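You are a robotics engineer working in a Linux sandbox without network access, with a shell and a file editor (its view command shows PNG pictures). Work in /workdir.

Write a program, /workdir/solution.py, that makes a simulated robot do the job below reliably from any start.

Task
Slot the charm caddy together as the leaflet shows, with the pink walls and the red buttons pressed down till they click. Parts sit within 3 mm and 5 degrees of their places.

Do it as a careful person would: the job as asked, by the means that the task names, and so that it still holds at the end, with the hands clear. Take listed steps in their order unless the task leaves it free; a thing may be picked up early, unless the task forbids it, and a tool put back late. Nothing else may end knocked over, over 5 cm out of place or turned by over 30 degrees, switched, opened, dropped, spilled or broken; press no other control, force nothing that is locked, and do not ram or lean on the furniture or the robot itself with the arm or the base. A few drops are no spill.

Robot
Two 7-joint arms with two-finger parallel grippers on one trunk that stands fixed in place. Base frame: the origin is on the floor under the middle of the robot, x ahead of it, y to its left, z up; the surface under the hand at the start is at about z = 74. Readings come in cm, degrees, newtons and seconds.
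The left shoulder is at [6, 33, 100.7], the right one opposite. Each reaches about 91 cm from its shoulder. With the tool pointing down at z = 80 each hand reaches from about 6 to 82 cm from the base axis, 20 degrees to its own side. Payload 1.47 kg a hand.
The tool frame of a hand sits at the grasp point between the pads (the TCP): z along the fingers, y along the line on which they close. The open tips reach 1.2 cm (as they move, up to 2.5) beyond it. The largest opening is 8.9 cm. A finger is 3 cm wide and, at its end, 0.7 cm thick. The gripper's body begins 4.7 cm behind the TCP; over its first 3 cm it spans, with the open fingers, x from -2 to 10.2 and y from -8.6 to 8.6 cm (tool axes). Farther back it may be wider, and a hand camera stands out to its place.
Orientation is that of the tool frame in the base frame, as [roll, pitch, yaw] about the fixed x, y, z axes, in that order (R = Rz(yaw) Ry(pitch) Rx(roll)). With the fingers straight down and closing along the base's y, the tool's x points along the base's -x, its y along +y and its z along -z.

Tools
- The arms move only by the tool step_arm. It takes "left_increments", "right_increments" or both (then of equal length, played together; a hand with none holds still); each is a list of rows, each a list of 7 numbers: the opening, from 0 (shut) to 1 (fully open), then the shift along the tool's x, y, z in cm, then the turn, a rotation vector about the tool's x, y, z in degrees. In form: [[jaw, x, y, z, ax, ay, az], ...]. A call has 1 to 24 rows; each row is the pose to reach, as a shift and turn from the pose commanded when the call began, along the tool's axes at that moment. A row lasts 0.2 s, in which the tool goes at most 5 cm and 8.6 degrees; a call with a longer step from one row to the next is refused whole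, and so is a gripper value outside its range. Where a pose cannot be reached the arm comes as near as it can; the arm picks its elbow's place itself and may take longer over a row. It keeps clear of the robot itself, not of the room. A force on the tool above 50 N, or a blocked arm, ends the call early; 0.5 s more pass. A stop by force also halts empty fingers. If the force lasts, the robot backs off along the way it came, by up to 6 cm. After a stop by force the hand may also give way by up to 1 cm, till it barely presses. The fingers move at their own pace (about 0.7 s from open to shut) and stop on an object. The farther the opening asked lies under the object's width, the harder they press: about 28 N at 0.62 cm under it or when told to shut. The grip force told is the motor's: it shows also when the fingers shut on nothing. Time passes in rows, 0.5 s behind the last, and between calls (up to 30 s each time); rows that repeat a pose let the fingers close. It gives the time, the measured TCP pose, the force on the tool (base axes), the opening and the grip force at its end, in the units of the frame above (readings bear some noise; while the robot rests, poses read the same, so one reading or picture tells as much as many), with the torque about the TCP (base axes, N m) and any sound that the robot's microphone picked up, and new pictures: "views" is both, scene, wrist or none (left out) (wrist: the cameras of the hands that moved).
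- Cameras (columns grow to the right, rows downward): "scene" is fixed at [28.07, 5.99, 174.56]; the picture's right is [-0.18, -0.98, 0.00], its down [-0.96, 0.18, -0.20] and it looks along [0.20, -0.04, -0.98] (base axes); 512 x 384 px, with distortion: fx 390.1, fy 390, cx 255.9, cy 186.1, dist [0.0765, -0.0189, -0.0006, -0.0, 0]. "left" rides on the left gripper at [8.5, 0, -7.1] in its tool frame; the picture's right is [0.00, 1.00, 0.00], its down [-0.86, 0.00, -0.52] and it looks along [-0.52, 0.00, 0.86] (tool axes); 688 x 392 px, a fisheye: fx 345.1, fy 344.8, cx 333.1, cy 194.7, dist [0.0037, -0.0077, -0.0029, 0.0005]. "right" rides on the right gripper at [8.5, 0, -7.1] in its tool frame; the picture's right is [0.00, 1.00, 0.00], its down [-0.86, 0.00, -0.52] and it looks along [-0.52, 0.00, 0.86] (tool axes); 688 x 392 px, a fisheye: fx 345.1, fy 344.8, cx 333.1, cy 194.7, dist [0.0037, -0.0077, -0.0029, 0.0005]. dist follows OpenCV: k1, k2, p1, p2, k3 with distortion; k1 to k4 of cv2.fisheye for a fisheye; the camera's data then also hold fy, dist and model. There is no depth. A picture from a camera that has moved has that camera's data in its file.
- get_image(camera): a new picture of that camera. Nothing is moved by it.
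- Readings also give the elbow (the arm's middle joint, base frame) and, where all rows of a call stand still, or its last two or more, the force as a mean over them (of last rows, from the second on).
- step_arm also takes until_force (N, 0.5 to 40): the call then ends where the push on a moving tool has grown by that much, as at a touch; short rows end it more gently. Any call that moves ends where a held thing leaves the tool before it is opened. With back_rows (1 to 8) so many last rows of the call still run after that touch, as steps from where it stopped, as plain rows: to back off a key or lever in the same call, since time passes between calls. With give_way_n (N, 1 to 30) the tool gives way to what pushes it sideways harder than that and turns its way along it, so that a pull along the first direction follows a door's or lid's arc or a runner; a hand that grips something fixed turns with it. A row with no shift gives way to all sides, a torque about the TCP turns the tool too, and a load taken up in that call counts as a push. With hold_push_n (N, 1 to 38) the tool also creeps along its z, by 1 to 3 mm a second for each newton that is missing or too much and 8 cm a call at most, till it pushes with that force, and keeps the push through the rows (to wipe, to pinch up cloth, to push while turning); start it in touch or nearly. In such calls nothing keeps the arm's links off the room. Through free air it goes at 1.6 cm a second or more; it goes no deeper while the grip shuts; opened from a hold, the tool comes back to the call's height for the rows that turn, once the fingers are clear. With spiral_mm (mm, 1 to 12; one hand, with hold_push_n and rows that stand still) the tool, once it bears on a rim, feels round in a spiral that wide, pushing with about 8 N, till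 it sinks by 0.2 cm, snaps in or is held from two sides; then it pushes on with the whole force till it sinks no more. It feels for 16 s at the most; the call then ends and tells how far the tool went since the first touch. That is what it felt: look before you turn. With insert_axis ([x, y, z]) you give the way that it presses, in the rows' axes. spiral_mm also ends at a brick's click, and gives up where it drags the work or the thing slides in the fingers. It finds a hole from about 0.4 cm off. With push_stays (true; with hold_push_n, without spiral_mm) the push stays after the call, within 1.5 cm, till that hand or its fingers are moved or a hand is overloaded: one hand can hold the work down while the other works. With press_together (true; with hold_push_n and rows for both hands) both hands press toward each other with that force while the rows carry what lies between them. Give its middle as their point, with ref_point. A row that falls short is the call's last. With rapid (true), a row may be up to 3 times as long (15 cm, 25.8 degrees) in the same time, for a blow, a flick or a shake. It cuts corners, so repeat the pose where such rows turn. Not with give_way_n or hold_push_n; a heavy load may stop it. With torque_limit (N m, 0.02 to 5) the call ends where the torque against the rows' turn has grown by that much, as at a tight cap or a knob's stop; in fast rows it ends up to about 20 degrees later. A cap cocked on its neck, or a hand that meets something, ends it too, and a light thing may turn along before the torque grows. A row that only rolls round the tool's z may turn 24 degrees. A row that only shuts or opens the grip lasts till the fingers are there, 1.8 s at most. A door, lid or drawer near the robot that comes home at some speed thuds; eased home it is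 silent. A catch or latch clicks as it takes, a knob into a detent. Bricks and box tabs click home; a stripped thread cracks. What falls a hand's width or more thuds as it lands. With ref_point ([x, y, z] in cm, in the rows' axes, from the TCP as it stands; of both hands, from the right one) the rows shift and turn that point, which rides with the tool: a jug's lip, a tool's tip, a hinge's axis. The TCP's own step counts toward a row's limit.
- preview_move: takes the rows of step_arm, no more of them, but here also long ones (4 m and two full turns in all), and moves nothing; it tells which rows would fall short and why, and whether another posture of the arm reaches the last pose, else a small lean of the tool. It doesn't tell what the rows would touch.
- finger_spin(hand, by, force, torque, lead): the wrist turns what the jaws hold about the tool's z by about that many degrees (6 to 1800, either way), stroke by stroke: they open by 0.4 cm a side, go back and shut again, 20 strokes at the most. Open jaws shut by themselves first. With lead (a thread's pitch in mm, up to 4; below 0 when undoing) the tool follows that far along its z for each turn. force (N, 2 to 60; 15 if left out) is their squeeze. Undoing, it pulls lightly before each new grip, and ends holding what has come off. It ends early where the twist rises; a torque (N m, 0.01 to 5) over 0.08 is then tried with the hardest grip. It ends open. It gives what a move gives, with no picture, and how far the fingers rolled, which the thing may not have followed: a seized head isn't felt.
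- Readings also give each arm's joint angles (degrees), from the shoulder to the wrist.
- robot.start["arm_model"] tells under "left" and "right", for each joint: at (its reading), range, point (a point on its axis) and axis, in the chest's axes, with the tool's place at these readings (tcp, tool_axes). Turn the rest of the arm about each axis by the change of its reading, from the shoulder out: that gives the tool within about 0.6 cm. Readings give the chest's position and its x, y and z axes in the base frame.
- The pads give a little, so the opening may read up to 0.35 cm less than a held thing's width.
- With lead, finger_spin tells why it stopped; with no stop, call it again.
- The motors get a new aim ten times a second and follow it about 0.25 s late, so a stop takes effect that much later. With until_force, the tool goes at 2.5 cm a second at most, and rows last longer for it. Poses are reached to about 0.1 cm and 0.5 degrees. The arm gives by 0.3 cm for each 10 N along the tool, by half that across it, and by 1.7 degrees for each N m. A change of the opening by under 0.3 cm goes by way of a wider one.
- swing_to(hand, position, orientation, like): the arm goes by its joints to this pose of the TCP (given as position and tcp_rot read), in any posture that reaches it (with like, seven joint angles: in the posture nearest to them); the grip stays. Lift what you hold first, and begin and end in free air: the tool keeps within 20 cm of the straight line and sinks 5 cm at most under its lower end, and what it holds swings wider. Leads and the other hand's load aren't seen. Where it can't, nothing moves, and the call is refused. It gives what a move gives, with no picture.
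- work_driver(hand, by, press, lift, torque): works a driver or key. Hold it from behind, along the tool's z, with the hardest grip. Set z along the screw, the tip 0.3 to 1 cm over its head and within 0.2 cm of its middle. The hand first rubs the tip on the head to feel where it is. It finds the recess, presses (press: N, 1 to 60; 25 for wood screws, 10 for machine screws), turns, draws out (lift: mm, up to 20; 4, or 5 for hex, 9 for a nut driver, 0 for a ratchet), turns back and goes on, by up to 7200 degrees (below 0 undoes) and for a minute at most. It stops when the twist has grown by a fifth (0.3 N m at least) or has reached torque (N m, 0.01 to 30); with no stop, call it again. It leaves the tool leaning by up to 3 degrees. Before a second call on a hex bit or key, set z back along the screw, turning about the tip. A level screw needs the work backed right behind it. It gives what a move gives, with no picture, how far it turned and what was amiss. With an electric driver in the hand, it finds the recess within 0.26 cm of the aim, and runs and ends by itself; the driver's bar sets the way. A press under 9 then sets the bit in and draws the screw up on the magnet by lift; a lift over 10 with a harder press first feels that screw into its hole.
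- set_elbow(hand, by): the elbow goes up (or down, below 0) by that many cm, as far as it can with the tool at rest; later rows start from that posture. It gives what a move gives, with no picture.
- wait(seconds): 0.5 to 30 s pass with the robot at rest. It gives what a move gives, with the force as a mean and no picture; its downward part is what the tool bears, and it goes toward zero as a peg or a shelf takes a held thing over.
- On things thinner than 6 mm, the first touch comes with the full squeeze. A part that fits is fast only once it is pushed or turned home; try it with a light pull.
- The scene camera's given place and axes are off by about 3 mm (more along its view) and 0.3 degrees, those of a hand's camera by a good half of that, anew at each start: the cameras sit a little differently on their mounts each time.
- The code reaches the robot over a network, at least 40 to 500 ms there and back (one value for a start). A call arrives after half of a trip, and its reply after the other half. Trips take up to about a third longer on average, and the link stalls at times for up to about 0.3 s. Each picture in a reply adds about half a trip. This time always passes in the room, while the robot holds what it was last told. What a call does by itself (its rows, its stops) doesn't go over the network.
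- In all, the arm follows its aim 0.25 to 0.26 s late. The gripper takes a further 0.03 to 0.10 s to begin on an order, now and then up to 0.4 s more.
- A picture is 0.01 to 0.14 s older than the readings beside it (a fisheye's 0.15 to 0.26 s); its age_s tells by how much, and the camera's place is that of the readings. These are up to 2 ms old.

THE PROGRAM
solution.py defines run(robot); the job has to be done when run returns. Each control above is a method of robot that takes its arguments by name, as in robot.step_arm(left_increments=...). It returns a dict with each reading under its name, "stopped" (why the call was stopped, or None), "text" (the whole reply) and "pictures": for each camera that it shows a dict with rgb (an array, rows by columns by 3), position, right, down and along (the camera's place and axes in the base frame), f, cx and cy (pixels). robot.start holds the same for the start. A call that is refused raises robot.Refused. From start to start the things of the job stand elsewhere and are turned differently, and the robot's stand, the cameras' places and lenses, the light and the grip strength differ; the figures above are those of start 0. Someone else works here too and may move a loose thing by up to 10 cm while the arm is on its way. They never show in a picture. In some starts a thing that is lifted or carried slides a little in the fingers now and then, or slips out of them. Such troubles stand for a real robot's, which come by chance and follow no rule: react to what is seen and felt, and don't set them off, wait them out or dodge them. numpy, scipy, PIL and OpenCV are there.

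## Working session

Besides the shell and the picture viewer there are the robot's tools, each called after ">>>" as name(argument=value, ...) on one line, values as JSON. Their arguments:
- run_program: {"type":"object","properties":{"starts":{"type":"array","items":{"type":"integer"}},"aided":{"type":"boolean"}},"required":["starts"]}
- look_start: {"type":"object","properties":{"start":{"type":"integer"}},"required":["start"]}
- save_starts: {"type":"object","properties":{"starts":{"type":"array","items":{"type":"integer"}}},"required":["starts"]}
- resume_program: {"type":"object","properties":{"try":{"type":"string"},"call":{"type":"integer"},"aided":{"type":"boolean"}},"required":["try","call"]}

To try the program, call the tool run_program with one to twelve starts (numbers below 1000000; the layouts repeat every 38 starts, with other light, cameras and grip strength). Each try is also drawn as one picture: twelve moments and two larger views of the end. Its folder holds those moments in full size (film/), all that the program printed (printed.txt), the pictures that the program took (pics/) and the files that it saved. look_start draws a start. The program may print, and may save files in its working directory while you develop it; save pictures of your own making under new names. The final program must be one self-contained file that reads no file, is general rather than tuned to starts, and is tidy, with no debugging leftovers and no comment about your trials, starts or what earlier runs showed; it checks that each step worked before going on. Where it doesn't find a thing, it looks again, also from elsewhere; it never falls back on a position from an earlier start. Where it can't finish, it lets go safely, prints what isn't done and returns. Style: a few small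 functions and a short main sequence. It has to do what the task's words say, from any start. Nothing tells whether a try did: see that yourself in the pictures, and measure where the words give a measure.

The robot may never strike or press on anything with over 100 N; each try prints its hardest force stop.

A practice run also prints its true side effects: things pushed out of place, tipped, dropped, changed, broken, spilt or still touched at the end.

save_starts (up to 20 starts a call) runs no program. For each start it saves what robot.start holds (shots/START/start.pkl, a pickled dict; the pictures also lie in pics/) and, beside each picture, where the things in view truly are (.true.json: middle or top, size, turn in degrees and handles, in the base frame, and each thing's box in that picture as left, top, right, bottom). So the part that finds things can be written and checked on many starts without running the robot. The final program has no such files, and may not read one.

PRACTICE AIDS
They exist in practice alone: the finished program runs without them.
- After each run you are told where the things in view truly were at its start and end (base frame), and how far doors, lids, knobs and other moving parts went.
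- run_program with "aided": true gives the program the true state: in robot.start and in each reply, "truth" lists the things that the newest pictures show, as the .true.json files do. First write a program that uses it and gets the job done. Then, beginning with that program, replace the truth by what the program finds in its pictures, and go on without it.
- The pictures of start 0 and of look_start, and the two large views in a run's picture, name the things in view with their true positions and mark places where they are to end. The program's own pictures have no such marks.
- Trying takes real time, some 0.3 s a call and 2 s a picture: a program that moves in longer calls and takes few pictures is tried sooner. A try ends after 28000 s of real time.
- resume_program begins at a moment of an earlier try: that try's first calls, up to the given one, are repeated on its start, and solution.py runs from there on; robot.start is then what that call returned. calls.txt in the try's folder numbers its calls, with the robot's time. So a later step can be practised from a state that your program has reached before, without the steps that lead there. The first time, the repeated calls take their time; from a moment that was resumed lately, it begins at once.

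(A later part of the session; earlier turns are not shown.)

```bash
        poses = []
        for s in np.linspace(0, 1, int(count) + 2)[1:]:
            lean = twist(np.append(np.zeros(3), (1 - s) * leans[0] + s * leans[1]))
            T = pose((1 - s) * start[:3, 3] + s * goal[:3, 3], yaw_of(start) + s * turn) @ lean @ DOWN
            poses.append(self.within_reach(T))
        return poses

    def move(self, goal, step=2.5, **options):
        """Go to goal in a straight line; False if something stopped the hand."""
        for _ in range(8):
            poses = self.line(goal, step)
            if self.play(poses[:22], **options)["stopped"]:
                return False
            if len(poses) <= 22:
                break
        return True

    def settle(self, goal):
        """Go to a goal nearby, exactly."""
        for _ in range(3):
            self.move(goal, 1.5)
            miss = inv(self.T) @ goal
            if norm(miss[:3, 3]) < 0.06 and norm(turn_of(miss)) < 0.3:
                break

    def shift(self, by, step=1.5, **options):
        return self.move(shifted(self.T, by), step, **options)

    def set_opening(self, gap):
        self.opening = gap
        self.play([self.T] * 2)

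    def look(self):
        return View(self.cell.picture(self.name), self.mount)
E
cat > src/d_plan.py <<'E'


# ---------------------------------------------------------------- planning

class Kind:
    """How one kind of part is gripped and where it belongs on the floor."""

    def __init__(self, seats, entry, width, opening, grip_height, grip_depth, clicks=False):
        self.seats, self.entry, self.width, self.opening = seats, entry, width, opening
        self.grip_height, self.grip_depth, self.clicks = grip_height, grip_depth, clicks


KINDS = {
    LONG_WALL: Kind([pose((0, y, 0.1)) for y in (-4, 4)], 0.9, 0.6, 2.6, 4.8, 1.1, clicks=True),
    DIVIDER: Kind([pose((0, 0, 1), 90)], 5.0, 0.6, 2.1, 4.15, 0.85),
    END_WALL: Kind([pose((x, 0, 1), 90) for x in (-7.2, 7.2)], 5.0, 0.6, 2.6, 9.0, 1.5),
    BAR: Kind([pose((0, 0, 11.4))], 1.8, 2.6, 4.4, 0.0, 0.0),
    BUTTON: Kind([pose((x, 0, 12.4)) for x in (-7.2, 7.2)], 0.8, 2.1, 4.0, 0.0, 0.0, clicks=True),
}
LEANS = (0, -10, 10, -20, 20, -27, 27, -34, 34, -41, 41)


def tips_at(point, yaw, lean, gap, sideways=0.0):
    """The tool pose whose fingertips' edge passes through a point."""
    T = tool(point, yaw, lean)
    return shifted(T, -T[:3, :3] @ [sideways, 0, tip_length(gap)])


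def grasps(shape):
    """Tool poses in a part's frame that grip it, each with a cost."""
    kind = KINDS[shape]
    for yaw, lean in product(range(0, 360, 20 if shape is BUTTON else 180), LEANS):
        sin, cos, cost = np.sin(np.radians(lean)), np.cos(np.radians(lean)), (lean / 30) ** 2
        if shape.standing:
            for offset in (0.0, 1.0) if shape is DIVIDER else (0.0,):
                axis = tool((0, 0, 0), yaw, lean)[:3, 2]
                middle = UP * kind.grip_height - offset * np.sign(axis[0] * abs(lean)) * np.array([1, 0, 0])
                yield tips_at(middle + axis * kind.grip_depth / cos, yaw, lean, kind.width), cost + 0.2 * offset
        elif abs(lean) <= 27:
            sideways = -0.6 * np.sign(lean)
            height = 0.2 + (1.3 - abs(sideways)) * abs(sin)
            yield tips_at(UP * height, yaw, lean, kind.width, sideways), 4 * cost + 0.3 * abs(sideways)


def clearance(points, obstacles):
    """The least distance from the points to obstacles that reach down to the table."""
    near = obstacles[norm(obstacles[:, :2] - points[:, :2].mean(0)) < 16]
    gaps = points[:, None] - near
    gaps[..., 2] = np.maximum(gaps[..., 2], 0)
    return norm(gaps).min(initial=10.0)


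def reach_cost(arm, T, lift):
    """0 for a comfortable pose, over 20 for one out of reach."""
    turn = arm.wrist_turn(T)
    return (5 * max(0, arm.stretch(T) - 62) ** 2 + 0.3 * max(0, arm.stretch(shifted(T, UP * lift)) - 63) ** 2
            + (max(0, 25 - min(turn, 360 - turn)) / 5) ** 2)


def pose_cost(cell, arm, T, gap, obstacles, lift=8):
    cost = reach_cost(arm, T, lift)
    if cost < 200:
        points = apply(T, hand_points(gap))
        room = clearance(points, obstacles)
        behind = np.min(cell.back + 0.55 * (points[:, 2] - TABLE) - points[:, 0])
        cost += 40 * max(0, 0.9 - room) ** 2 + 0.3 * max(0, 2.5 - room) + min(6.0, 0.5 * max(0, 1 - behind) ** 2)
        cost += 10 * max(0, TABLE + 1 - points[-16:, 2].min())
    return cost


def choose(cell, part, options, goals, gap, avoid=()):
    """The best (cost, arm, tool pose in the part's frame, goal) for taking a part to one of some goals."""
    here = cell.obstacles([part] if part.shape.colour else part.group)
    best = (np.inf, None, None, None)
    for arm, (grasp, cost) in product(cell.arms, options):
        T = part.T @ grasp
        cost += pose_cost(cell, arm, T, gap, here, 13 if part.shape is DIVIDER else 8)
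        cost += sum(15 for other, failed in avoid if other is arm and norm(turn_of(inv(failed) @ T)) < 25)
        for goal in goals if cost < best[0] else ():
            total = cost + pose_cost(cell, arm, goal @ grasp, gap, here)
            total += 0.002 * abs(arm.wrist_turn(goal @ grasp) - arm.wrist_turn(T))
            if total < best[0]:
                best = (total, arm, grasp, goal)
    return best


def turns(shape):
    """The ways round that a part fits its seat."""
    return [pose(yaw=yaw) for yaw in range(0, 360, 30 if shape is BUTTON else 180)]


def floor_cost(cell, floors):
    """For each floor pose, how much leaning and stretching the hands need to fill its seats."""
    left, right = cell.arms
    cost = 0
    for shape, arms in ((LONG_WALL, [left]), (END_WALL, [right]), (BAR, cell.arms)):
        options = [(grasp, price) for grasp, price in grasps(shape) if abs(yaw_of(grasp)) < 90]
        for seat in KINDS[shape].seats:
            cost += np.min([price + np.maximum(0, arm.stretch(floors @ shifted(seat, UP * 6) @ grasp) - 61) ** 2
                            for grasp, price in options for arm in arms], 0)
    return cost


def floor_room(floors, obstacles):
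    """For each floor pose, the distance from its rim to the nearest obstacle."""
    local = np.einsum("nji,nkj->nki", floors[:, :2, :2], obstacles[None, :, :2] - floors[:, None, :2, 3])
    return norm(np.maximum(np.abs(local) - [9.0, 5.8], 0)).min(1)


def floor_goal(cell):
    """The best place that the floor can slide to."""
    floor = cell.floor
    obstacles = cell.obstacles(floor.group)[::2]
    steps = np.array([(0, 0, 0)] + [(x - floor.place[0], y - floor.place[1], turn) for x, y, turn in product(
        np.arange(54, 76, 1.5), np.arange(-12, 18, 1.5), range(-75, 76, 15))])

    def slid(steps):
        floors = np.tile(floor.T, (len(steps), 1, 1))
        floors[:, :3, :3] = Rotation.from_euler("z", steps[:, 2:], degrees=True).as_matrix() @ floor.T[:3, :3]
        floors[:, :2, 3] += steps[:, :2]
        return floors

    margin = min(1.2, 0.8 * floor_room(floor.T[None], obstacles)[0])
    for share in np.linspace(1, 0.1, 10):
        steps = steps[floor_room(slid(steps * share), obstacles) >= margin]
    floors = slid(steps)
    tall = obstacles[obstacles[:, 2] > TABLE + 7.5]
    cost = floor_cost(cell, floors) + 0.4 * np.any(steps, 1) + 0.01 * norm(steps[:, :2]) + 0.003 * np.abs(steps[:, 2])
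    cost += 0.1 * np.maximum(0, 3 - floor_room(floors, obstacles)) ** 2 + 0.03 * np.maximum(0, 7 - floor_room(floors, tall)) ** 2
    return floors[cost.argmin()]
E
cat > src/e_steps.py <<'E'


# ---------------------------------------------------------------- the workplace

class Cell:
    """The robot and what it knows of the kit."""

    def __init__(self, robot):
        self.robot, self.reply, self.sounds = robot, robot.start, []
        self.arms = [Arm(self, "left"), Arm(self, "right")]
        flat, racked = pose(UP * TABLE), TABLE + 3

        def in_rack(shape, y):
            return Part(shape, pose((0, y, TABLE + 1.2)), racked)

        self.floor, self.long_rack = Part(FLOOR, flat), Part(LONG_RACK, flat)
        groups = [self.floor.group, grouped(in_rack(LONG_WALL, -2.5), in_rack(LONG_WALL, 2.5), self.long_rack),
                  grouped(in_rack(END_WALL, -5), in_rack(END_WALL, 5), in_rack(DIVIDER, 0), Part(END_RACK, flat)),
                  [Part(BAR, flat)], [Part(BUTTON, flat)], [Part(BUTTON, flat)]]
        self.parts = [part for group in groups for part in group]
        self.back = None

    def note(self, reply):
        self.reply = reply
        self.sounds.append(reply.get("heard") or "")
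        return reply

    def picture(self, camera):
        return self.robot.get_image(camera=camera)["pictures"][camera]

    def other(self, arm):
        return self.arms[arm is self.arms[0]]

    def standing(self, without=()):
        """The things on the table, not those in a hand."""
        return [part for part in self.parts if part not in without and all(arm.held is not part for arm in self.arms)]

    def obstacles(self, without=()):
        return np.vstack([apply(part.T, part.shape.points[::3]) for part in self.standing(without)])

    def loose(self, shape):
        return [part for part in self.parts if part.shape is shape and part.group is not self.floor.group]


def travel(cell, arm, goal):
    """Take the hand and what it holds over everything in between, to straight above goal."""
    start = arm.T
    obstacles = cell.obstacles()
    way = np.linspace(start[:2, 3], goal[:2, 3], 30)
    near = norm(obstacles[:, None, :2] - way).min(1) < 12
    top = max(TABLE + 8, obstacles[near, 2].max(initial=0)) + 1.5
    points = hand_points(0.0)
    if arm.held:
        points = np.vstack([points, apply(arm.grip, arm.held.shape.corners)])
    rises = [max(0, top - apply(T, points)[:, 2].min()) for T in (start, goal)]
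    if norm(way[-1] - way[0]) < 1.5 and norm(turn_of(inv(start) @ goal)) < 12:
        return
    if rises[0] > 0.3 and not arm.shift(UP * rises[0]):
        raise Trouble("the hand met something on its way up")
    if not arm.move(shifted(goal, UP * rises[1]), 3.0):
        raise Trouble("the hand met something on its way")


def park(cell, arm):
    goal = tool((32, 42 * arm.side, 103))
    if norm(arm.T[:3, 3] - goal[:3, 3]) > 3:
        wound = np.clip(arm.wrist_turn(arm.T), 35, 325)
        travel(cell, arm, tool(goal[:3, 3], arm.bearing(goal[:3, 3]) + arm.side * wound))


def go_above(cell, arm, goal):
    """Bring a hand to a pose in free air, with the other hand out of the way."""
    park(cell, cell.other(arm))
    travel(cell, arm, goal)
    return arm.move(goal, until_force=4) if arm.T[2, 3] - goal[2, 3] > 0.3 else arm.move(goal)


def overviews(cell, forward=0.0):
    """Pictures of the whole work area from both hands and the scene camera."""
    views = []
    for arm in cell.arms:
        place = np.array([50 + forward, 15 * arm.side + 3, 108])
        arm.opening = FULL_GAP if not arm.held else arm.opening
        go_above(cell, arm, tool(place, arm.bearing(place) + 22 * arm.side))
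        views.append(arm.look())
    park(cell, arm)
    return views + [View(cell.picture("scene"))]


def survey(cell, groups):
    """Find the groups; what is not seen is looked for again from other places."""
    known = [part for part in cell.standing() if all(part not in group for group in groups)]
    for forward in (0, 12, -10):
        views = overviews(cell, forward)
        for group in list(groups):
            twins = [part.place for part in known if part.shape is group[0].shape]
            if find(group, views, known, twins):
                groups = [other for other in groups if other is not group]
                known += group
        if not groups:
            return
    raise Trouble(f"the {groups[0][0].shape.name} was not found")


def sighting(cell, arm, group, reaches=(14, 7, 3, 2)):
    """Look, and bring a group's pose up to date; returns the view, or None if the group isn't there."""
    view, before = arm.look(), group[0].T
    others = cell.standing(group)
    if arm.held:
        arm.held.T = arm.T @ arm.grip
        others.append(arm.held)
    if fit(group, [view], reaches) and (match(group, view, others) or 0) > 0.5:
        return view
    move_group(group, before @ inv(group[0].T))
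    return None


def refind(cell, arm, group):
    """Find a group that is no longer where it was."""
    others = cell.standing(group)
    twins = [part.place for part in others if part.shape is group[0].shape]
    if not find(group, [arm.look(), View(cell.picture("scene"))], others, twins):
        survey(cell, [group])


def calibrate(cell, arm):
    """Learn how a hand's camera really sits, from views of the floor with the hand turned different ways."""
    for _ in range(3):
        views, centre = [], cell.floor.place
        wounds = (30, 110, 250) if arm.wrist_turn(arm.T) < 180 else (250, 110, 30)
        for wound in wounds:
            yaw = arm.bearing(centre) + arm.side * wound
            go_above(cell, arm, arm.within_reach(tool(apply(pose(centre, yaw), (-3, 0, 18)), yaw)))
            views.append(View(cell.picture(arm.name)))
        mount, agreement = fit_mount(cell.floor.group, views)
        if agreement > 0.6 and all((match(cell.floor.group, view) or 1) > 0.6 for view in views):
            arm.mount = mount
            return
        refind(cell, arm, cell.floor.group)
    raise Trouble("the camera's views of the floor disagree")


# ---------------------------------------------------------------- sliding things closer

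def slide(cell, part, options, goal, press):
    """Slide a thing over the table with the fingertips, pressing on it or hooked behind it."""
    _, arm, grasp, _ = choose(cell, part, options, [goal], 7.0)
    arm.opening = 7.0
    seen = coloured(part.group)
    go_above(cell, arm, shifted(part.T @ grasp, UP * 7))
    before = part.T
    if seen and not sighting(cell, arm, part.group):
        refind(cell, arm, part.group)
    if norm(part.place - before[:3, 3]) > 1.5:
        return
    arm.move(shifted(part.T @ grasp, UP * 1.0), until_force=3)
    touched = not arm.shift(-UP * (1.8 if press else 1.0), 0.3, until_force=3)
    if press and touched:
        arm.shift(-UP * 0.35)
    if press == touched:
        start = arm.T
        end = goal @ inv(part.T) @ start
        arm.move(shifted(end, -UP * 0.35 * press), 0.6, until_force=15)
        step = arm.T @ inv(start)
        move_group(part.group, pose(step[:3, 3] * [1, 1, 0], yaw_of(step)))
    arm.shift(UP * 7)
    if seen and not sighting(cell, arm, part.group, (25, 12, 5, 2)):
        refind(cell, arm, part.group)


def fingertip_poses(points, yaws, leans):
    return [(tips_at(np.add(point, UP * 1.3 * abs(np.sin(np.radians(lean)))), yaw, lean, 7.0), (lean / 30) ** 2 + 0.1 * norm(point[:2]))
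            for point, yaw, lean in product(points, yaws, leans)]


def bring_floor(cell):
    """Slide the floor to where both hands can work on it."""
    options = fingertip_poses([(0, 0, 1), (3, 0, 1), (-3, 0, 1)], range(0, 360, 45), LEANS[:7])
    for _ in range(3):
        goal = floor_goal(cell)
        if np.allclose(goal, cell.floor.T):
            return
        slide(cell, cell.floor, options, goal, press=True)


def bring_rack(cell):
    """Draw the long walls' rack closer if a wall is out of reach."""
    rack, arm = cell.long_rack, cell.arms[0]
    for _ in range(3):
        far = np.sign(rack.T[:3, 1] @ (rack.place - arm.shoulder))
        inward = -far * rack.T[:3, 1]
        wall = max(coloured(rack.group), key=lambda part: -inward @ part.place)
        needs = [min(arm.stretch(shifted(wall.T @ grasp, inward * way + UP * 3)) for grasp, cost in grasps(LONG_WALL) if cost < 0.5)
                 for way in range(15)]
        if needs[0] < 63.2:
            return
        way = np.argmax(np.array(needs) < 62.2) + 0.5
        behind = apply(inv(rack.T), wall.place)[1] + far * 3.4
        options = fingertip_poses([(0, behind, 4.8)], (90, 270), LEANS)
        slide(cell, rack, options, shifted(rack.T, inward * (way + 1.2)), press=False)


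def return_rack(cell, home):
    rack = cell.long_rack
    if norm(rack.place - home[:3, 3]) > 2.5:
        options = fingertip_poses([(0, -2.5, 3), (0, 2.5, 3)], (90, 270), LEANS)
        slide(cell, rack, options, home, press=True)


# ---------------------------------------------------------------- assembling

def open_seats(cell, shape):
    """The seats (in the floor's frame) that no part fills yet."""
    filled = [part.place for part in cell.floor.group if part.shape is shape]
    return [seat for seat in KINDS[shape].seats
            if all(norm(apply(cell.floor.T, seat[:3, 3]) - place) > 2 for place in filled)]


def pick(cell, part, seat, avoid):
    """Grip a part and lift it; returns the arm and how the part is to sit, or None if that failed."""
    kind = KINDS[part.shape]
    goals = [cell.floor.T @ seat @ turn for turn in turns(part.shape)]
    cost, arm, grasp, goal = choose(cell, part, list(grasps(part.shape)), goals, kind.opening, avoid)
    arm.opening = kind.opening
    T = part.T @ grasp
    aside = 5 * T[:3, 1] * np.sign(T[:3, 1] @ (arm.shoulder - T[:3, 3])) * part.shape.standing
    views, planned = [], part.T
    for offset in (UP * 11 + aside, UP * 4):
        if part.shape is BUTTON:
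            part.T = pose(part.place, yaw_of(planned))
        goal_pose = shifted(part.T @ grasp, offset)
        if views:
            arm.move(shifted(part.T @ grasp, UP * 11))
            free = arm.move(goal_pose, until_force=4)
        else:
            free = go_above(cell, arm, goal_pose)
        views.append(sighting(cell, arm, part.group) if free else None)
        if views[-1] is None or norm(part.place - planned[:3, 3]) > 2:
            arm.shift(UP * (11 - offset[2]))
            refind(cell, arm, part.group)
            return None
    fit([part], views, (3, 2), (0.5, 0.3, 0, 0, 0, 0 if part.shape is BUTTON else 2))
    if part.shape is BUTTON:
        part.T = pose(part.place, yaw_of(planned))
    T = part.T @ grasp
    arm.settle(shifted(T, UP * 3))
    if not arm.move(T, 0.6, until_force=4):
        avoid.append((arm, T))
        arm.shift(UP * 10)
        return None
    arm.set_opening(0.0)
    if not -0.4 < arm.read("finger_gap") - kind.width < 0.25:
        arm.set_opening(kind.opening)
        arm.shift(UP * 10)
        return None
    along = apply(part.T @ pose(), (0, 0, 0))
    arm.grip = inv(grasp)
    arm.grip[[0, 2], 3] = apply(inv(arm.T), along)[[0, 2]]
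    arm.held, part.above = part, 0.0
    part.join([])
    arm.shift(UP * 3, 0.8)
    return arm, inv(cell.floor.T) @ goal


def insert(cell, arm, seat):
    """Lower the held part into its seat and press it home; False if it doesn't go in."""
    part, kind = arm.held, KINDS[arm.held.shape]

    def seated():
        return cell.floor.T @ seat @ inv(arm.grip)

    for attempt, nudge in enumerate([(0, 0), (0, 0), (0.2, 0), (-0.2, 0), (0, 0.2), (0, -0.2)]):
        if attempt == 0:
            go_above(cell, arm, shifted(seated(), UP * (kind.entry + 5)))
            if not sighting(cell, arm, cell.floor.group):
                refind(cell, arm, cell.floor.group)
            go_above(cell, arm, shifted(seated(), UP * (kind.entry + 1.2)))
        sighting(cell, arm, cell.floor.group, (6, 3, 2))
        goal = shifted(seated(), (cell.floor.T @ seat)[:3, :2] @ nudge)
        arm.settle(shifted(goal, UP * (kind.entry + 0.5)))
        cell.sounds.clear()
        arm.move(shifted(goal, -UP * 0.5), 0.25, until_force=6)
        height = arm.T[2, 3] - goal[2, 3]
        if height < 0.55:
            for force in (10, 18):
                if kind.clicks and "snap" not in " ".join(cell.sounds):
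                    arm.shift(-UP * 1.6, 0.3, until_force=force)
            if not kind.clicks or "snap" in " ".join(cell.sounds):
                part.T = cell.floor.T @ seat
                return True
        arm.move(shifted(goal, UP * (kind.entry + 1.2)), 0.8)
    return False


def release(cell, arm):
    part, arm.held = arm.held, None
    arm.set_opening(KINDS[part.shape].opening)
    arm.shift(UP * 6)
    return part


def install(cell, shape):
    """Fit one part of a kind into a free seat."""
    avoid = []
    for _ in range(6):
        seat = max(open_seats(cell, shape), key=lambda seat: (cell.floor.T @ seat)[0, 3])
        part = min(cell.loose(shape), key=lambda part: norm(part.place - cell.floor.place))
        picked = pick(cell, part, seat, avoid)
        if picked:
            arm, seat = picked
            if not insert(cell, arm, seat):
                raise Trouble(f"the {shape.name} does not go in")
            release(cell, arm).join(cell.floor.group)
            return
    raise Trouble(f"the {shape.name} could not be picked up")


def assemble(cell):
    survey(cell, list({id(part.group): part.group for part in cell.parts}.values()))
    cell.back = cell.obstacles()[:, 0].max() + 3
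    rack_home = cell.long_rack.T
    bring_rack(cell)
    bring_floor(cell)
    for arm in cell.arms[::-1]:
        calibrate(cell, arm)
    for shape, kind in KINDS.items():
        for _ in kind.seats:
            install(cell, shape)
        if shape is LONG_WALL:
            return_rack(cell, rack_home)


def run(robot):
    cell = Cell(robot)
    try:
        assemble(cell)
    except Trouble as trouble:
        print("Not finished:", trouble)
    for arm in cell.arms:
        park(cell, arm)
E
cat > dev/debug.py <<'E'


# ---- development wrappers
import pickle, time, sys
np.set_printoptions(precision=2, suppress=True, linewidth=200)
SHOTS = []
CELL = []
DEPTH = [0]
NAMES = {'caddy floor': FLOOR, 'long wall': LONG_WALL, 'divider': DIVIDER, 'end wall': END_WALL, 'handle bar': BAR, 'locking button': BUTTON}
TRUTH = [None]
def P(*a): print('%6.1f' % CELL[0].reply['clock'] + '  ' * DEPTH[0], *a, flush=True)
def desc(T): return '%s y%.1f' % (T[:3, 3], yaw_of(T))
def terr(part):
    T = [t for t in (TRUTH[0] or []) if NAMES.get(t['name']) is part.shape]
    if not T: return ''
    c = apply(part.T, part.shape.middle)
    t = min(T, key=lambda t: norm(t['centre'] - c))
    d = part.T[:3, :3].T @ (c - t['centre'])
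    dy = (yaw_of(part.T) - t['yaw'] - (90 if part.shape in (DIVIDER, END_WALL) else 0) + 90) % 180 - 90
    return 'ERR[%s %s %.1f tilt%s]' % (part.shape.name, d, 0 if part.shape is BUTTON else dy, t['tilt'])
def _wrap(name, after=None):
    f = globals()[name]
    def g(*a, **k):
        P('>', name, *[x.name if isinstance(x, (Arm, Shape)) else x.shape.name if isinstance(x, Part) else '' for x in a]); DEPTH[0] += 1
        try: r = f(*a, **k)
        finally: DEPTH[0] -= 1
        if after: P('<', name, after(r, *a))
        return r
    globals()[name] = g
def _post(name, after):
    f = globals()[name]
    def g(*a, **k):
        r = f(*a, **k); m = after(r, *a)
        if m is not None: P(name, m)
        return r
    globals()[name] = g
_init = Cell.__init__
def _i(self, robot): CELL.append(self); _init(self, robot)
Cell.__init__ = _i
def _pic(self, camera):
    r = self.robot.get_image(camera=camera); p = r['pictures'][camera]
    TRUTH[0] = r.get('truth')
    SHOTS.append(dict(tag='', cam=camera, pic=p, truth=r.get('truth'), clock=self.reply['clock'],
        parts=[(q.shape.name, q.T.copy(), q.above) for q in self.parts],
        arms=[dict(T=a.T, mount=a.mount, held=a.held and self.parts.index(a.held), grip=a.grip, gap=a.read('finger_gap')) for a in self.arms]))
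    msg = ''
    for a in self.arms:
        if a.held: msg += ' held ' + terr(Part(a.held.shape, a.T @ a.grip))
    P('pic', len(SHOTS) - 1, camera, msg)
    return p
Cell.picture = _pic
_play = Arm.play
def _p(self, poses, **o):
    r = _play(self, poses, **o); miss = inv(poses[-1]) @ self.T
    e, ea = norm(miss[:3, 3]), norm(turn_of(miss))
    flag = ('STOP(%s)' % r['stopped'][:90].split(': ', 1)[-1][:40] if r['stopped'] else 'SHORT' if e > 0.5 or ea > 1.5 else '')
    P('.', self.name[0], len(poses), self.T[:3, 3], 'y%.0f' % yaw_of(self.T), 'e%.2f/%.1f' % (e, ea), 'F', self.read('force'), 'g%.2f' % self.read('finger_gap'), 'J', np.round(self.read('joint angles')).astype(int), o or '', flag, r.get('heard', ''))
    return r
Arm.play = _p
_wrap('survey', lambda r, c, g: [(p.shape.name, desc(p.T), terr(p)) for p in c.parts])
_wrap('calibrate', lambda r, c, a: (a.mount[:3, 3], turn_of(a.mount), terr(c.floor)))
for n in ('slide', 'refind', 'install', 'bring_rack', 'return_rack', 'bring_floor'): _wrap(n)
_wrap('pick', lambda r, c, p, *a: bool(r))
_wrap('insert', lambda r, *a: r)
_post('choose', lambda r, c, p, *a: 'cost %.1f %s lean %.0f at %s goal %s' % (r[0], r[1].name, np.degrees(np.arccos(-r[2][2, 2])) * np.sign(-r[2][2, 0]), desc(p.T @ r[2]), desc(r[3] @ r[2])))
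_post('floor_goal', lambda r, c: desc(c.floor.T) + ' -> ' + desc(r) + ' cost %s' % floor_cost(c, np.array([c.floor.T, r])))
_post('fit_mount', lambda r, *a: 'agree %.2f' % r[1])
_post('sighting', lambda r, c, a, g, *x: ('match %.2f ' % match(g, r, c.standing(g) + [a.held] * bool(a.held)) if r else 'NONE ') + desc(g[0].T) + ' ' + ' '.join(terr(p) for p in g[:2]))
_run = run
def run(robot):
    t = time.process_time()
    try: _run(robot)
    finally:
        pickle.dump(SHOTS, open('shots.pkl', 'wb')); print('cpu %.0f s, pictures %d' % (time.process_time() - t, len(SHOTS)))
E
cat > build.sh <<'E'
#!/bin/sh
# build.sh [final]  : final = without the development wrappers
cd /workdir; cat src/[a-z]_*.py > solution.py
[ "$1" = final ] || cat > /tmp/tail.py <<X


import io as _io, contextlib as _cl
_run2 = run
def run(robot):
    buf = open('log.txt', 'w')
    try:
        with _cl.redirect_stdout(buf): _run2(robot)
    finally:
        buf.close(); print(''.join(l for l in open('log.txt') if not l[:6].strip().replace('.', '').isdigit())[-300:])
X
[ "$1" = final ] || cat dev/debug.py /tmp/tail.py >> solution.py
python3 -m py_compile solution.py
E
chmod +x build.sh; ./build.sh
cat > dev/t_plan.py <<'E'
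import time,glob
exec(''.join(open(f).read() for f in sorted(glob.glob('/workdir/src/*.py'))));exec(open('/workdir/dev/data.py').read())
np.set_printoptions(precision=1,suppress=True)
class Rb: start=pickle.load(open('/workdir/shots/0/start.pkl','rb'))
def make(T):
    c=Cell(Rb);tp=true_parts(T);g=lambda s:[p for p in tp if p.shape is s]
    if len(g(LONG_WALL))<2 or len(g(END_WALL))<2 or len(g(BUTTON))<2 or not g(BAR): return None
    c.floor.T=g(FLOOR)[0].T;c.loose(BAR)[0].T=g(BAR)[0].T
    for a,b in zip(c.loose(BUTTON),g(BUTTON)): a.T=b.T
    for s in (LONG_WALL,END_WALL):
        a,b=g(s)[:2];move_group(c.loose(s)[0].group,pose((a.place+b.place)/2*[1,1,0],yaw_of(a.T)))
    c.back=c.obstacles()[:,0].max()+3
    return c
if __name__=='__main__':
  for n,pic,T in samples(('scene',)):
    if n.startswith('start'): continue
    c=make(T)
    if c is None: print(n,'incomplete');continue
    t0=time.time();g=floor_goal(c)
    line='%s (%.0f,%.0f,%.0f)->(%.0f,%.0f,%.0f) %s'%(n[:-5],*c.floor.place[:2],yaw_of(c.floor.T),*g[:2,3],yaw_of(g),floor_cost(c,np.array([c.floor.T,g])))
    c.floor.T=g
    for shape,kind in KINDS.items():
        for _ in kind.seats:
            seat=max(open_seats(c,shape),key=lambda seat:(c.floor.T@seat)[0,3]);part=min(c.loose(shape),key=lambda p:norm(p.place-c.floor.place))
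            cost,arm,grasp,goal=choose(c,part,list(grasps(shape)),[c.floor.T@seat@t for t in turns(shape)],kind.opening)
            line+=' |%s%s %.0f l%.0f'%(shape.name[0],arm.name[0],cost,np.degrees(np.arccos(-grasp[2,2]))*np.sign(-grasp[2,0]))
            part.T=goal;part.join(c.floor.group)
    print(line,'%.0fs'%(time.time()-t0))
E
python3 dev/t_plan.py
```

```text
s0 (64,3,169)->(54,6,169) [0.8 0. ] |ll 0 l0 |ll 0 l0 |dl 18 l-27 |el 0 l0 |er 0 l0 |hl 12 l27 |bl 1 l0 |bl 1 l0 8s
s1 (69,4,117)->(62,2,117) [2. 0.] |ll 0 l0 |ll 0 l0 |dr 18 l-27 |er 0 l0 |er 0 l0 |hl 0 l0 |br 1 l0 |br 0 l0 14s
s2 (62,4,-32)->(62,4,-32) [0.1 0.1] |ll 0 l0 |ll 0 l0 |dr 18 l-27 |er 0 l-10 |er 0 l0 |hl 0 l0 |bl 1 l-10 |br 0 l0 16s
s3 (61,2,96)->(61,2,96) [0.1 0.1] |ll 0 l0 |ll 0 l0 |dr 18 l-27 |er 0 l0 |er 0 l0 |hl 0 l0 |br 1 l0 |bl 0 l0 13s
s4 (60,3,-99)->(60,3,-99) [0.1 0.1] |ll 0 l0 |ll 0 l0 |dl 18 l27 |er 0 l-10 |er 0 l0 |hl 0 l0 |bl 1 l0 |br 1 l0 13s
s5 (60,8,-53)->(60,8,-53) [0.2 0.2] |ll 0 l0 |ll 0 l0 |dl 18 l27 |el 0 l0 |er 0 l0 |hl 0 l0 |bl 1 l0 |bl 1 l0 11s
s6 (59,11,-7)->(56,9,-7) [0.8 0.1] |ll 0 l0 |ll 0 l0 |dl 18 l-27 |el 0 l0 |er 0 l0 |hl 0 l0 |bl 1 l0 |br 1 l-10 11s
s7 (62,-2,-89)->(62,-2,-89) [0.2 0.2] |ll 0 l0 |ll 4 l10 |dr 18 l-27 |er 0 l0 |er 0 l0 |hl 0 l0 |bl 3 l-20 |br 2 l-10 7s
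s8 (58,-5,-2)->(58,-5,-2) [0. 0.] |ll 0 l0 |ll 0 l0 |dr 18 l-27 |er 0 l0 |er 0 l0 |hl 0 l0 |br 1 l0 |br 0 l0 13s
s9 (60,5,-61)->(60,5,-61) [0.1 0.1] |ll 0 l0 |ll 0 l0 |dr 18 l-27 |er 0 l0 |er 0 l0 |hl 16 l-20 |bl 1 l0 |bl 0 l0 11s
s10 (70,-6,-68)->(58,-12,-68) [5.4 0.1] |ll 7 l34 |ll 191 l41 |dr 18 l-27 |er 0 l0 |er 0 l0 |hl 1 l-10 |br 2 l10 |bl 0 l0 10s
s11 (66,9,89)->(62,6,104) [1.5 0.1] |ll 0 l0 |ll 0 l0 |dl 18 l27 |el 0 l0 |er 0 l-10 |hr 0 l0 |bl 0 l0 |bl 1 l0 11s
s12 (64,12,-90)->(54,3,-120) [1.7 0. ] |ll 0 l0 |ll 0 l0 |dr 18 l-27 |er 0 l0 |er 0 l-10 |hl 0 l0 |br 1 l0 |bl 1 l-10 10s
s13 (59,7,-90)->(59,7,-90) [0.4 0.4] |ll 0 l0 |ll 0 l0 |dl 18 l27 |er 0 l-10 |er 0 l0 |hr 0 l0 |bl 1 l-10 |br 0 l0 8s
s14 (62,-0,-98)->(62,-0,-98) [0.2 0.2] |ll 0 l0 |ll 0 l0 |dr 18 l-27 |er 0 l-10 |er 0 l0 |hl 0 l0 |bl 1 l0 |br 0 l0 15s
s15 (64,8,120)->(57,8,120) [0.3 0. ] |ll 0 l0 |ll 0 l0 |dr 18 l-27 |er 0 l-10 |er 0 l0 |hl 0 l0 |br 0 l0 |br 3 l-20 11s
s16 (62,-7,-71)->(62,-7,-71) [0.1 0.1] |ll 0 l-10 |ll 0 l0 |dr 18 l-27 |er 0 l0 |er 0 l0 |hr 0 l0 |br 1 l0 |br 0 l0 9s
s17 (66,2,-179)->(63,2,121) [5.1 0.2] |ll 0 l0 |ll 0 l0 |dr 18 l-27 |er 0 l0 |er 0 l0 |hl 0 l0 |br 1 l0 |br 1 l0 10s
s18 (56,12,18)->(54,9,-27) [5.1 0. ] |ll 0 l0 |ll 0 l0 |dl 18 l-27 |el 0 l0 |er 0 l0 |hl 1 l0 |br 0 l0 |br 0 l0 14s
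s19 (66,6,-109)->(62,4,-79) [6.3 0.1] |ll 0 l0 |ll 0 l0 |dr 18 l27 |er 0 l-10 |er 0 l10 |hl 0 l0 |bl 1 l0 |bl 1 l0 12s
s20 (60,4,-10)->(60,4,-10) [0.4 0.4] |ll 0 l0 |ll 0 l0 |dl 18 l-27 |el 0 l0 |er 0 l0 |hl 0 l0 |bl 1 l-10 |br 2 l-20 15s
s21 (55,-4,94)->(55,-4,94) [0. 0.] |ll 0 l0 |ll 0 l0 |dr 18 l27 |er 0 l0 |er 0 l0 |hl 0 l0 |bl 1 l0 |br 1 l0 10s
s22 (73,9,-36)->(64,6,-51) [5.2 0.2] |ll 1 l-20 |ll 137 l-27 |dr 18 l-27 |er 0 l-10 |er 0 l-10 |hl 0 l0 |bl 3 l-10 |bl 1 l10 12s
s23 (63,1,84)->(60,-2,99) [0.6 0. ] |ll 0 l0 |ll 0 l0 |dr 18 l-27 |er 0 l0 |er 0 l0 |hl 0 l0 |br 1 l0 |br 0 l0 10s
s24 (51,8,-92)->(51,8,-92) [0. 0.] |ll 0 l0 |ll 0 l0 |dl 18 l27 |er 0 l0 |er 0 l0 |hl 0 l0 |br 1 l0 |br 1 l0 10s
s25 (65,14,2)->(54,6,62) [33.1  0.1] |ll 0 l0 |ll 0 l0 |dl 18 l-27 |el 0 l-10 |er 0 l0 |hl 0 l0 |bl 0 l0 |br 1 l0 10s
s26 (65,14,-94)->(62,14,-79) [6.9 0.9] |ll 0 l0 |ll 0 l0 |dr 18 l27 |er 0 l10 |er 0 l20 |hl 17 l20 |bl 1 l0 |bl 0 l0 7s
s27 (74,-6,79)->(57,2,79) [128.9   0. ] |ll 0 l0 |ll 0 l0 |dl 18 l27 |er 0 l0 |er 0 l0 |hl 0 l0 |br 2 l0 |br 1 l0 9s
s28 (65,17,118)->(57,12,118) [1.5 0.1] |ll 0 l0 |ll 0 l0 |dr 18 l-27 |el 0 l0 |er 0 l-10 |hl 0 l0 |br 1 l0 |bl 1 l0 10s
s29 (58,-6,20)->(58,-6,20) [0.1 0.1] |ll 0 l0 |ll 0 l0 |dr 18 l27 |er 0 l0 |er 0 l0 |hr 0 l0 |br 1 l0 |bl 1 l0 11s
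s30 (68,1,178)->(64,4,118) [11.6  0.2] |ll 0 l0 |ll 0 l0 |dl 18 l27 |el 0 l10 |er 0 l-10 |hl 0 l0 |bl 1 l-10 |bl 1 l0 13s
s31 (66,-4,-13)->(58,-3,-13) [1.4 0. ] |ll 0 l0 |ll 97 l-20 |dr 18 l-27 |er 0 l-10 |er 0 l0 |hl 0 l0 |br 1 l-10 |br 1 l0 12s
s32 (52,1,-98)->(52,1,-98) [0. 0.] |ll 0 l0 |ll 0 l0 |dr 18 l27 |el 0 l0 |er 0 l0 |hl 0 l0 |br 1 l0 |br 1 l-10 8s
s33 (67,1,-75)->(63,4,-75) [1.6 0.1] |ll 0 l0 |ll 0 l0 |dr 18 l-27 |er 0 l0 |er 0 l-10 |hl 0 l0 |br 0 l0 |bl 1 l-10 16s
s34 (60,13,161)->(54,15,146) [0.9 0.1] |ll 0 l0 |ll 0 l0 |dl 18 l27 |el 0 l0 |er 0 l0 |hl 11 l10 |bl 1 l0 |br 1 l0 9s
s35 (62,7,-38)->(62,7,-38) [0.1 0.1] |ll 0 l0 |ll 0 l0 |dl 18 l27 |el 0 l-10 |er 0 l0 |hl 0 l0 |bl 1 l0 |br 0 l0 17s
s36 (68,-10,-78)->(62,-9,-63) [2.4 0.2] |ll 0 l10 |ll 0 l0 |dr 18 l-27 |er 0 l0 |er 0 l0 |hl 1 l10 |br 4 l-20 |bl 1 l0 8s
s37 (58,8,-86)->(58,8,-86) [0.1 0.1] |ll 0 l0 |ll 0 l0 |dl 18 l27 |er 0 l0 |er 0 l-10 |hr 0 l0 |br 0 l0 |bl 0 l0 9s
```

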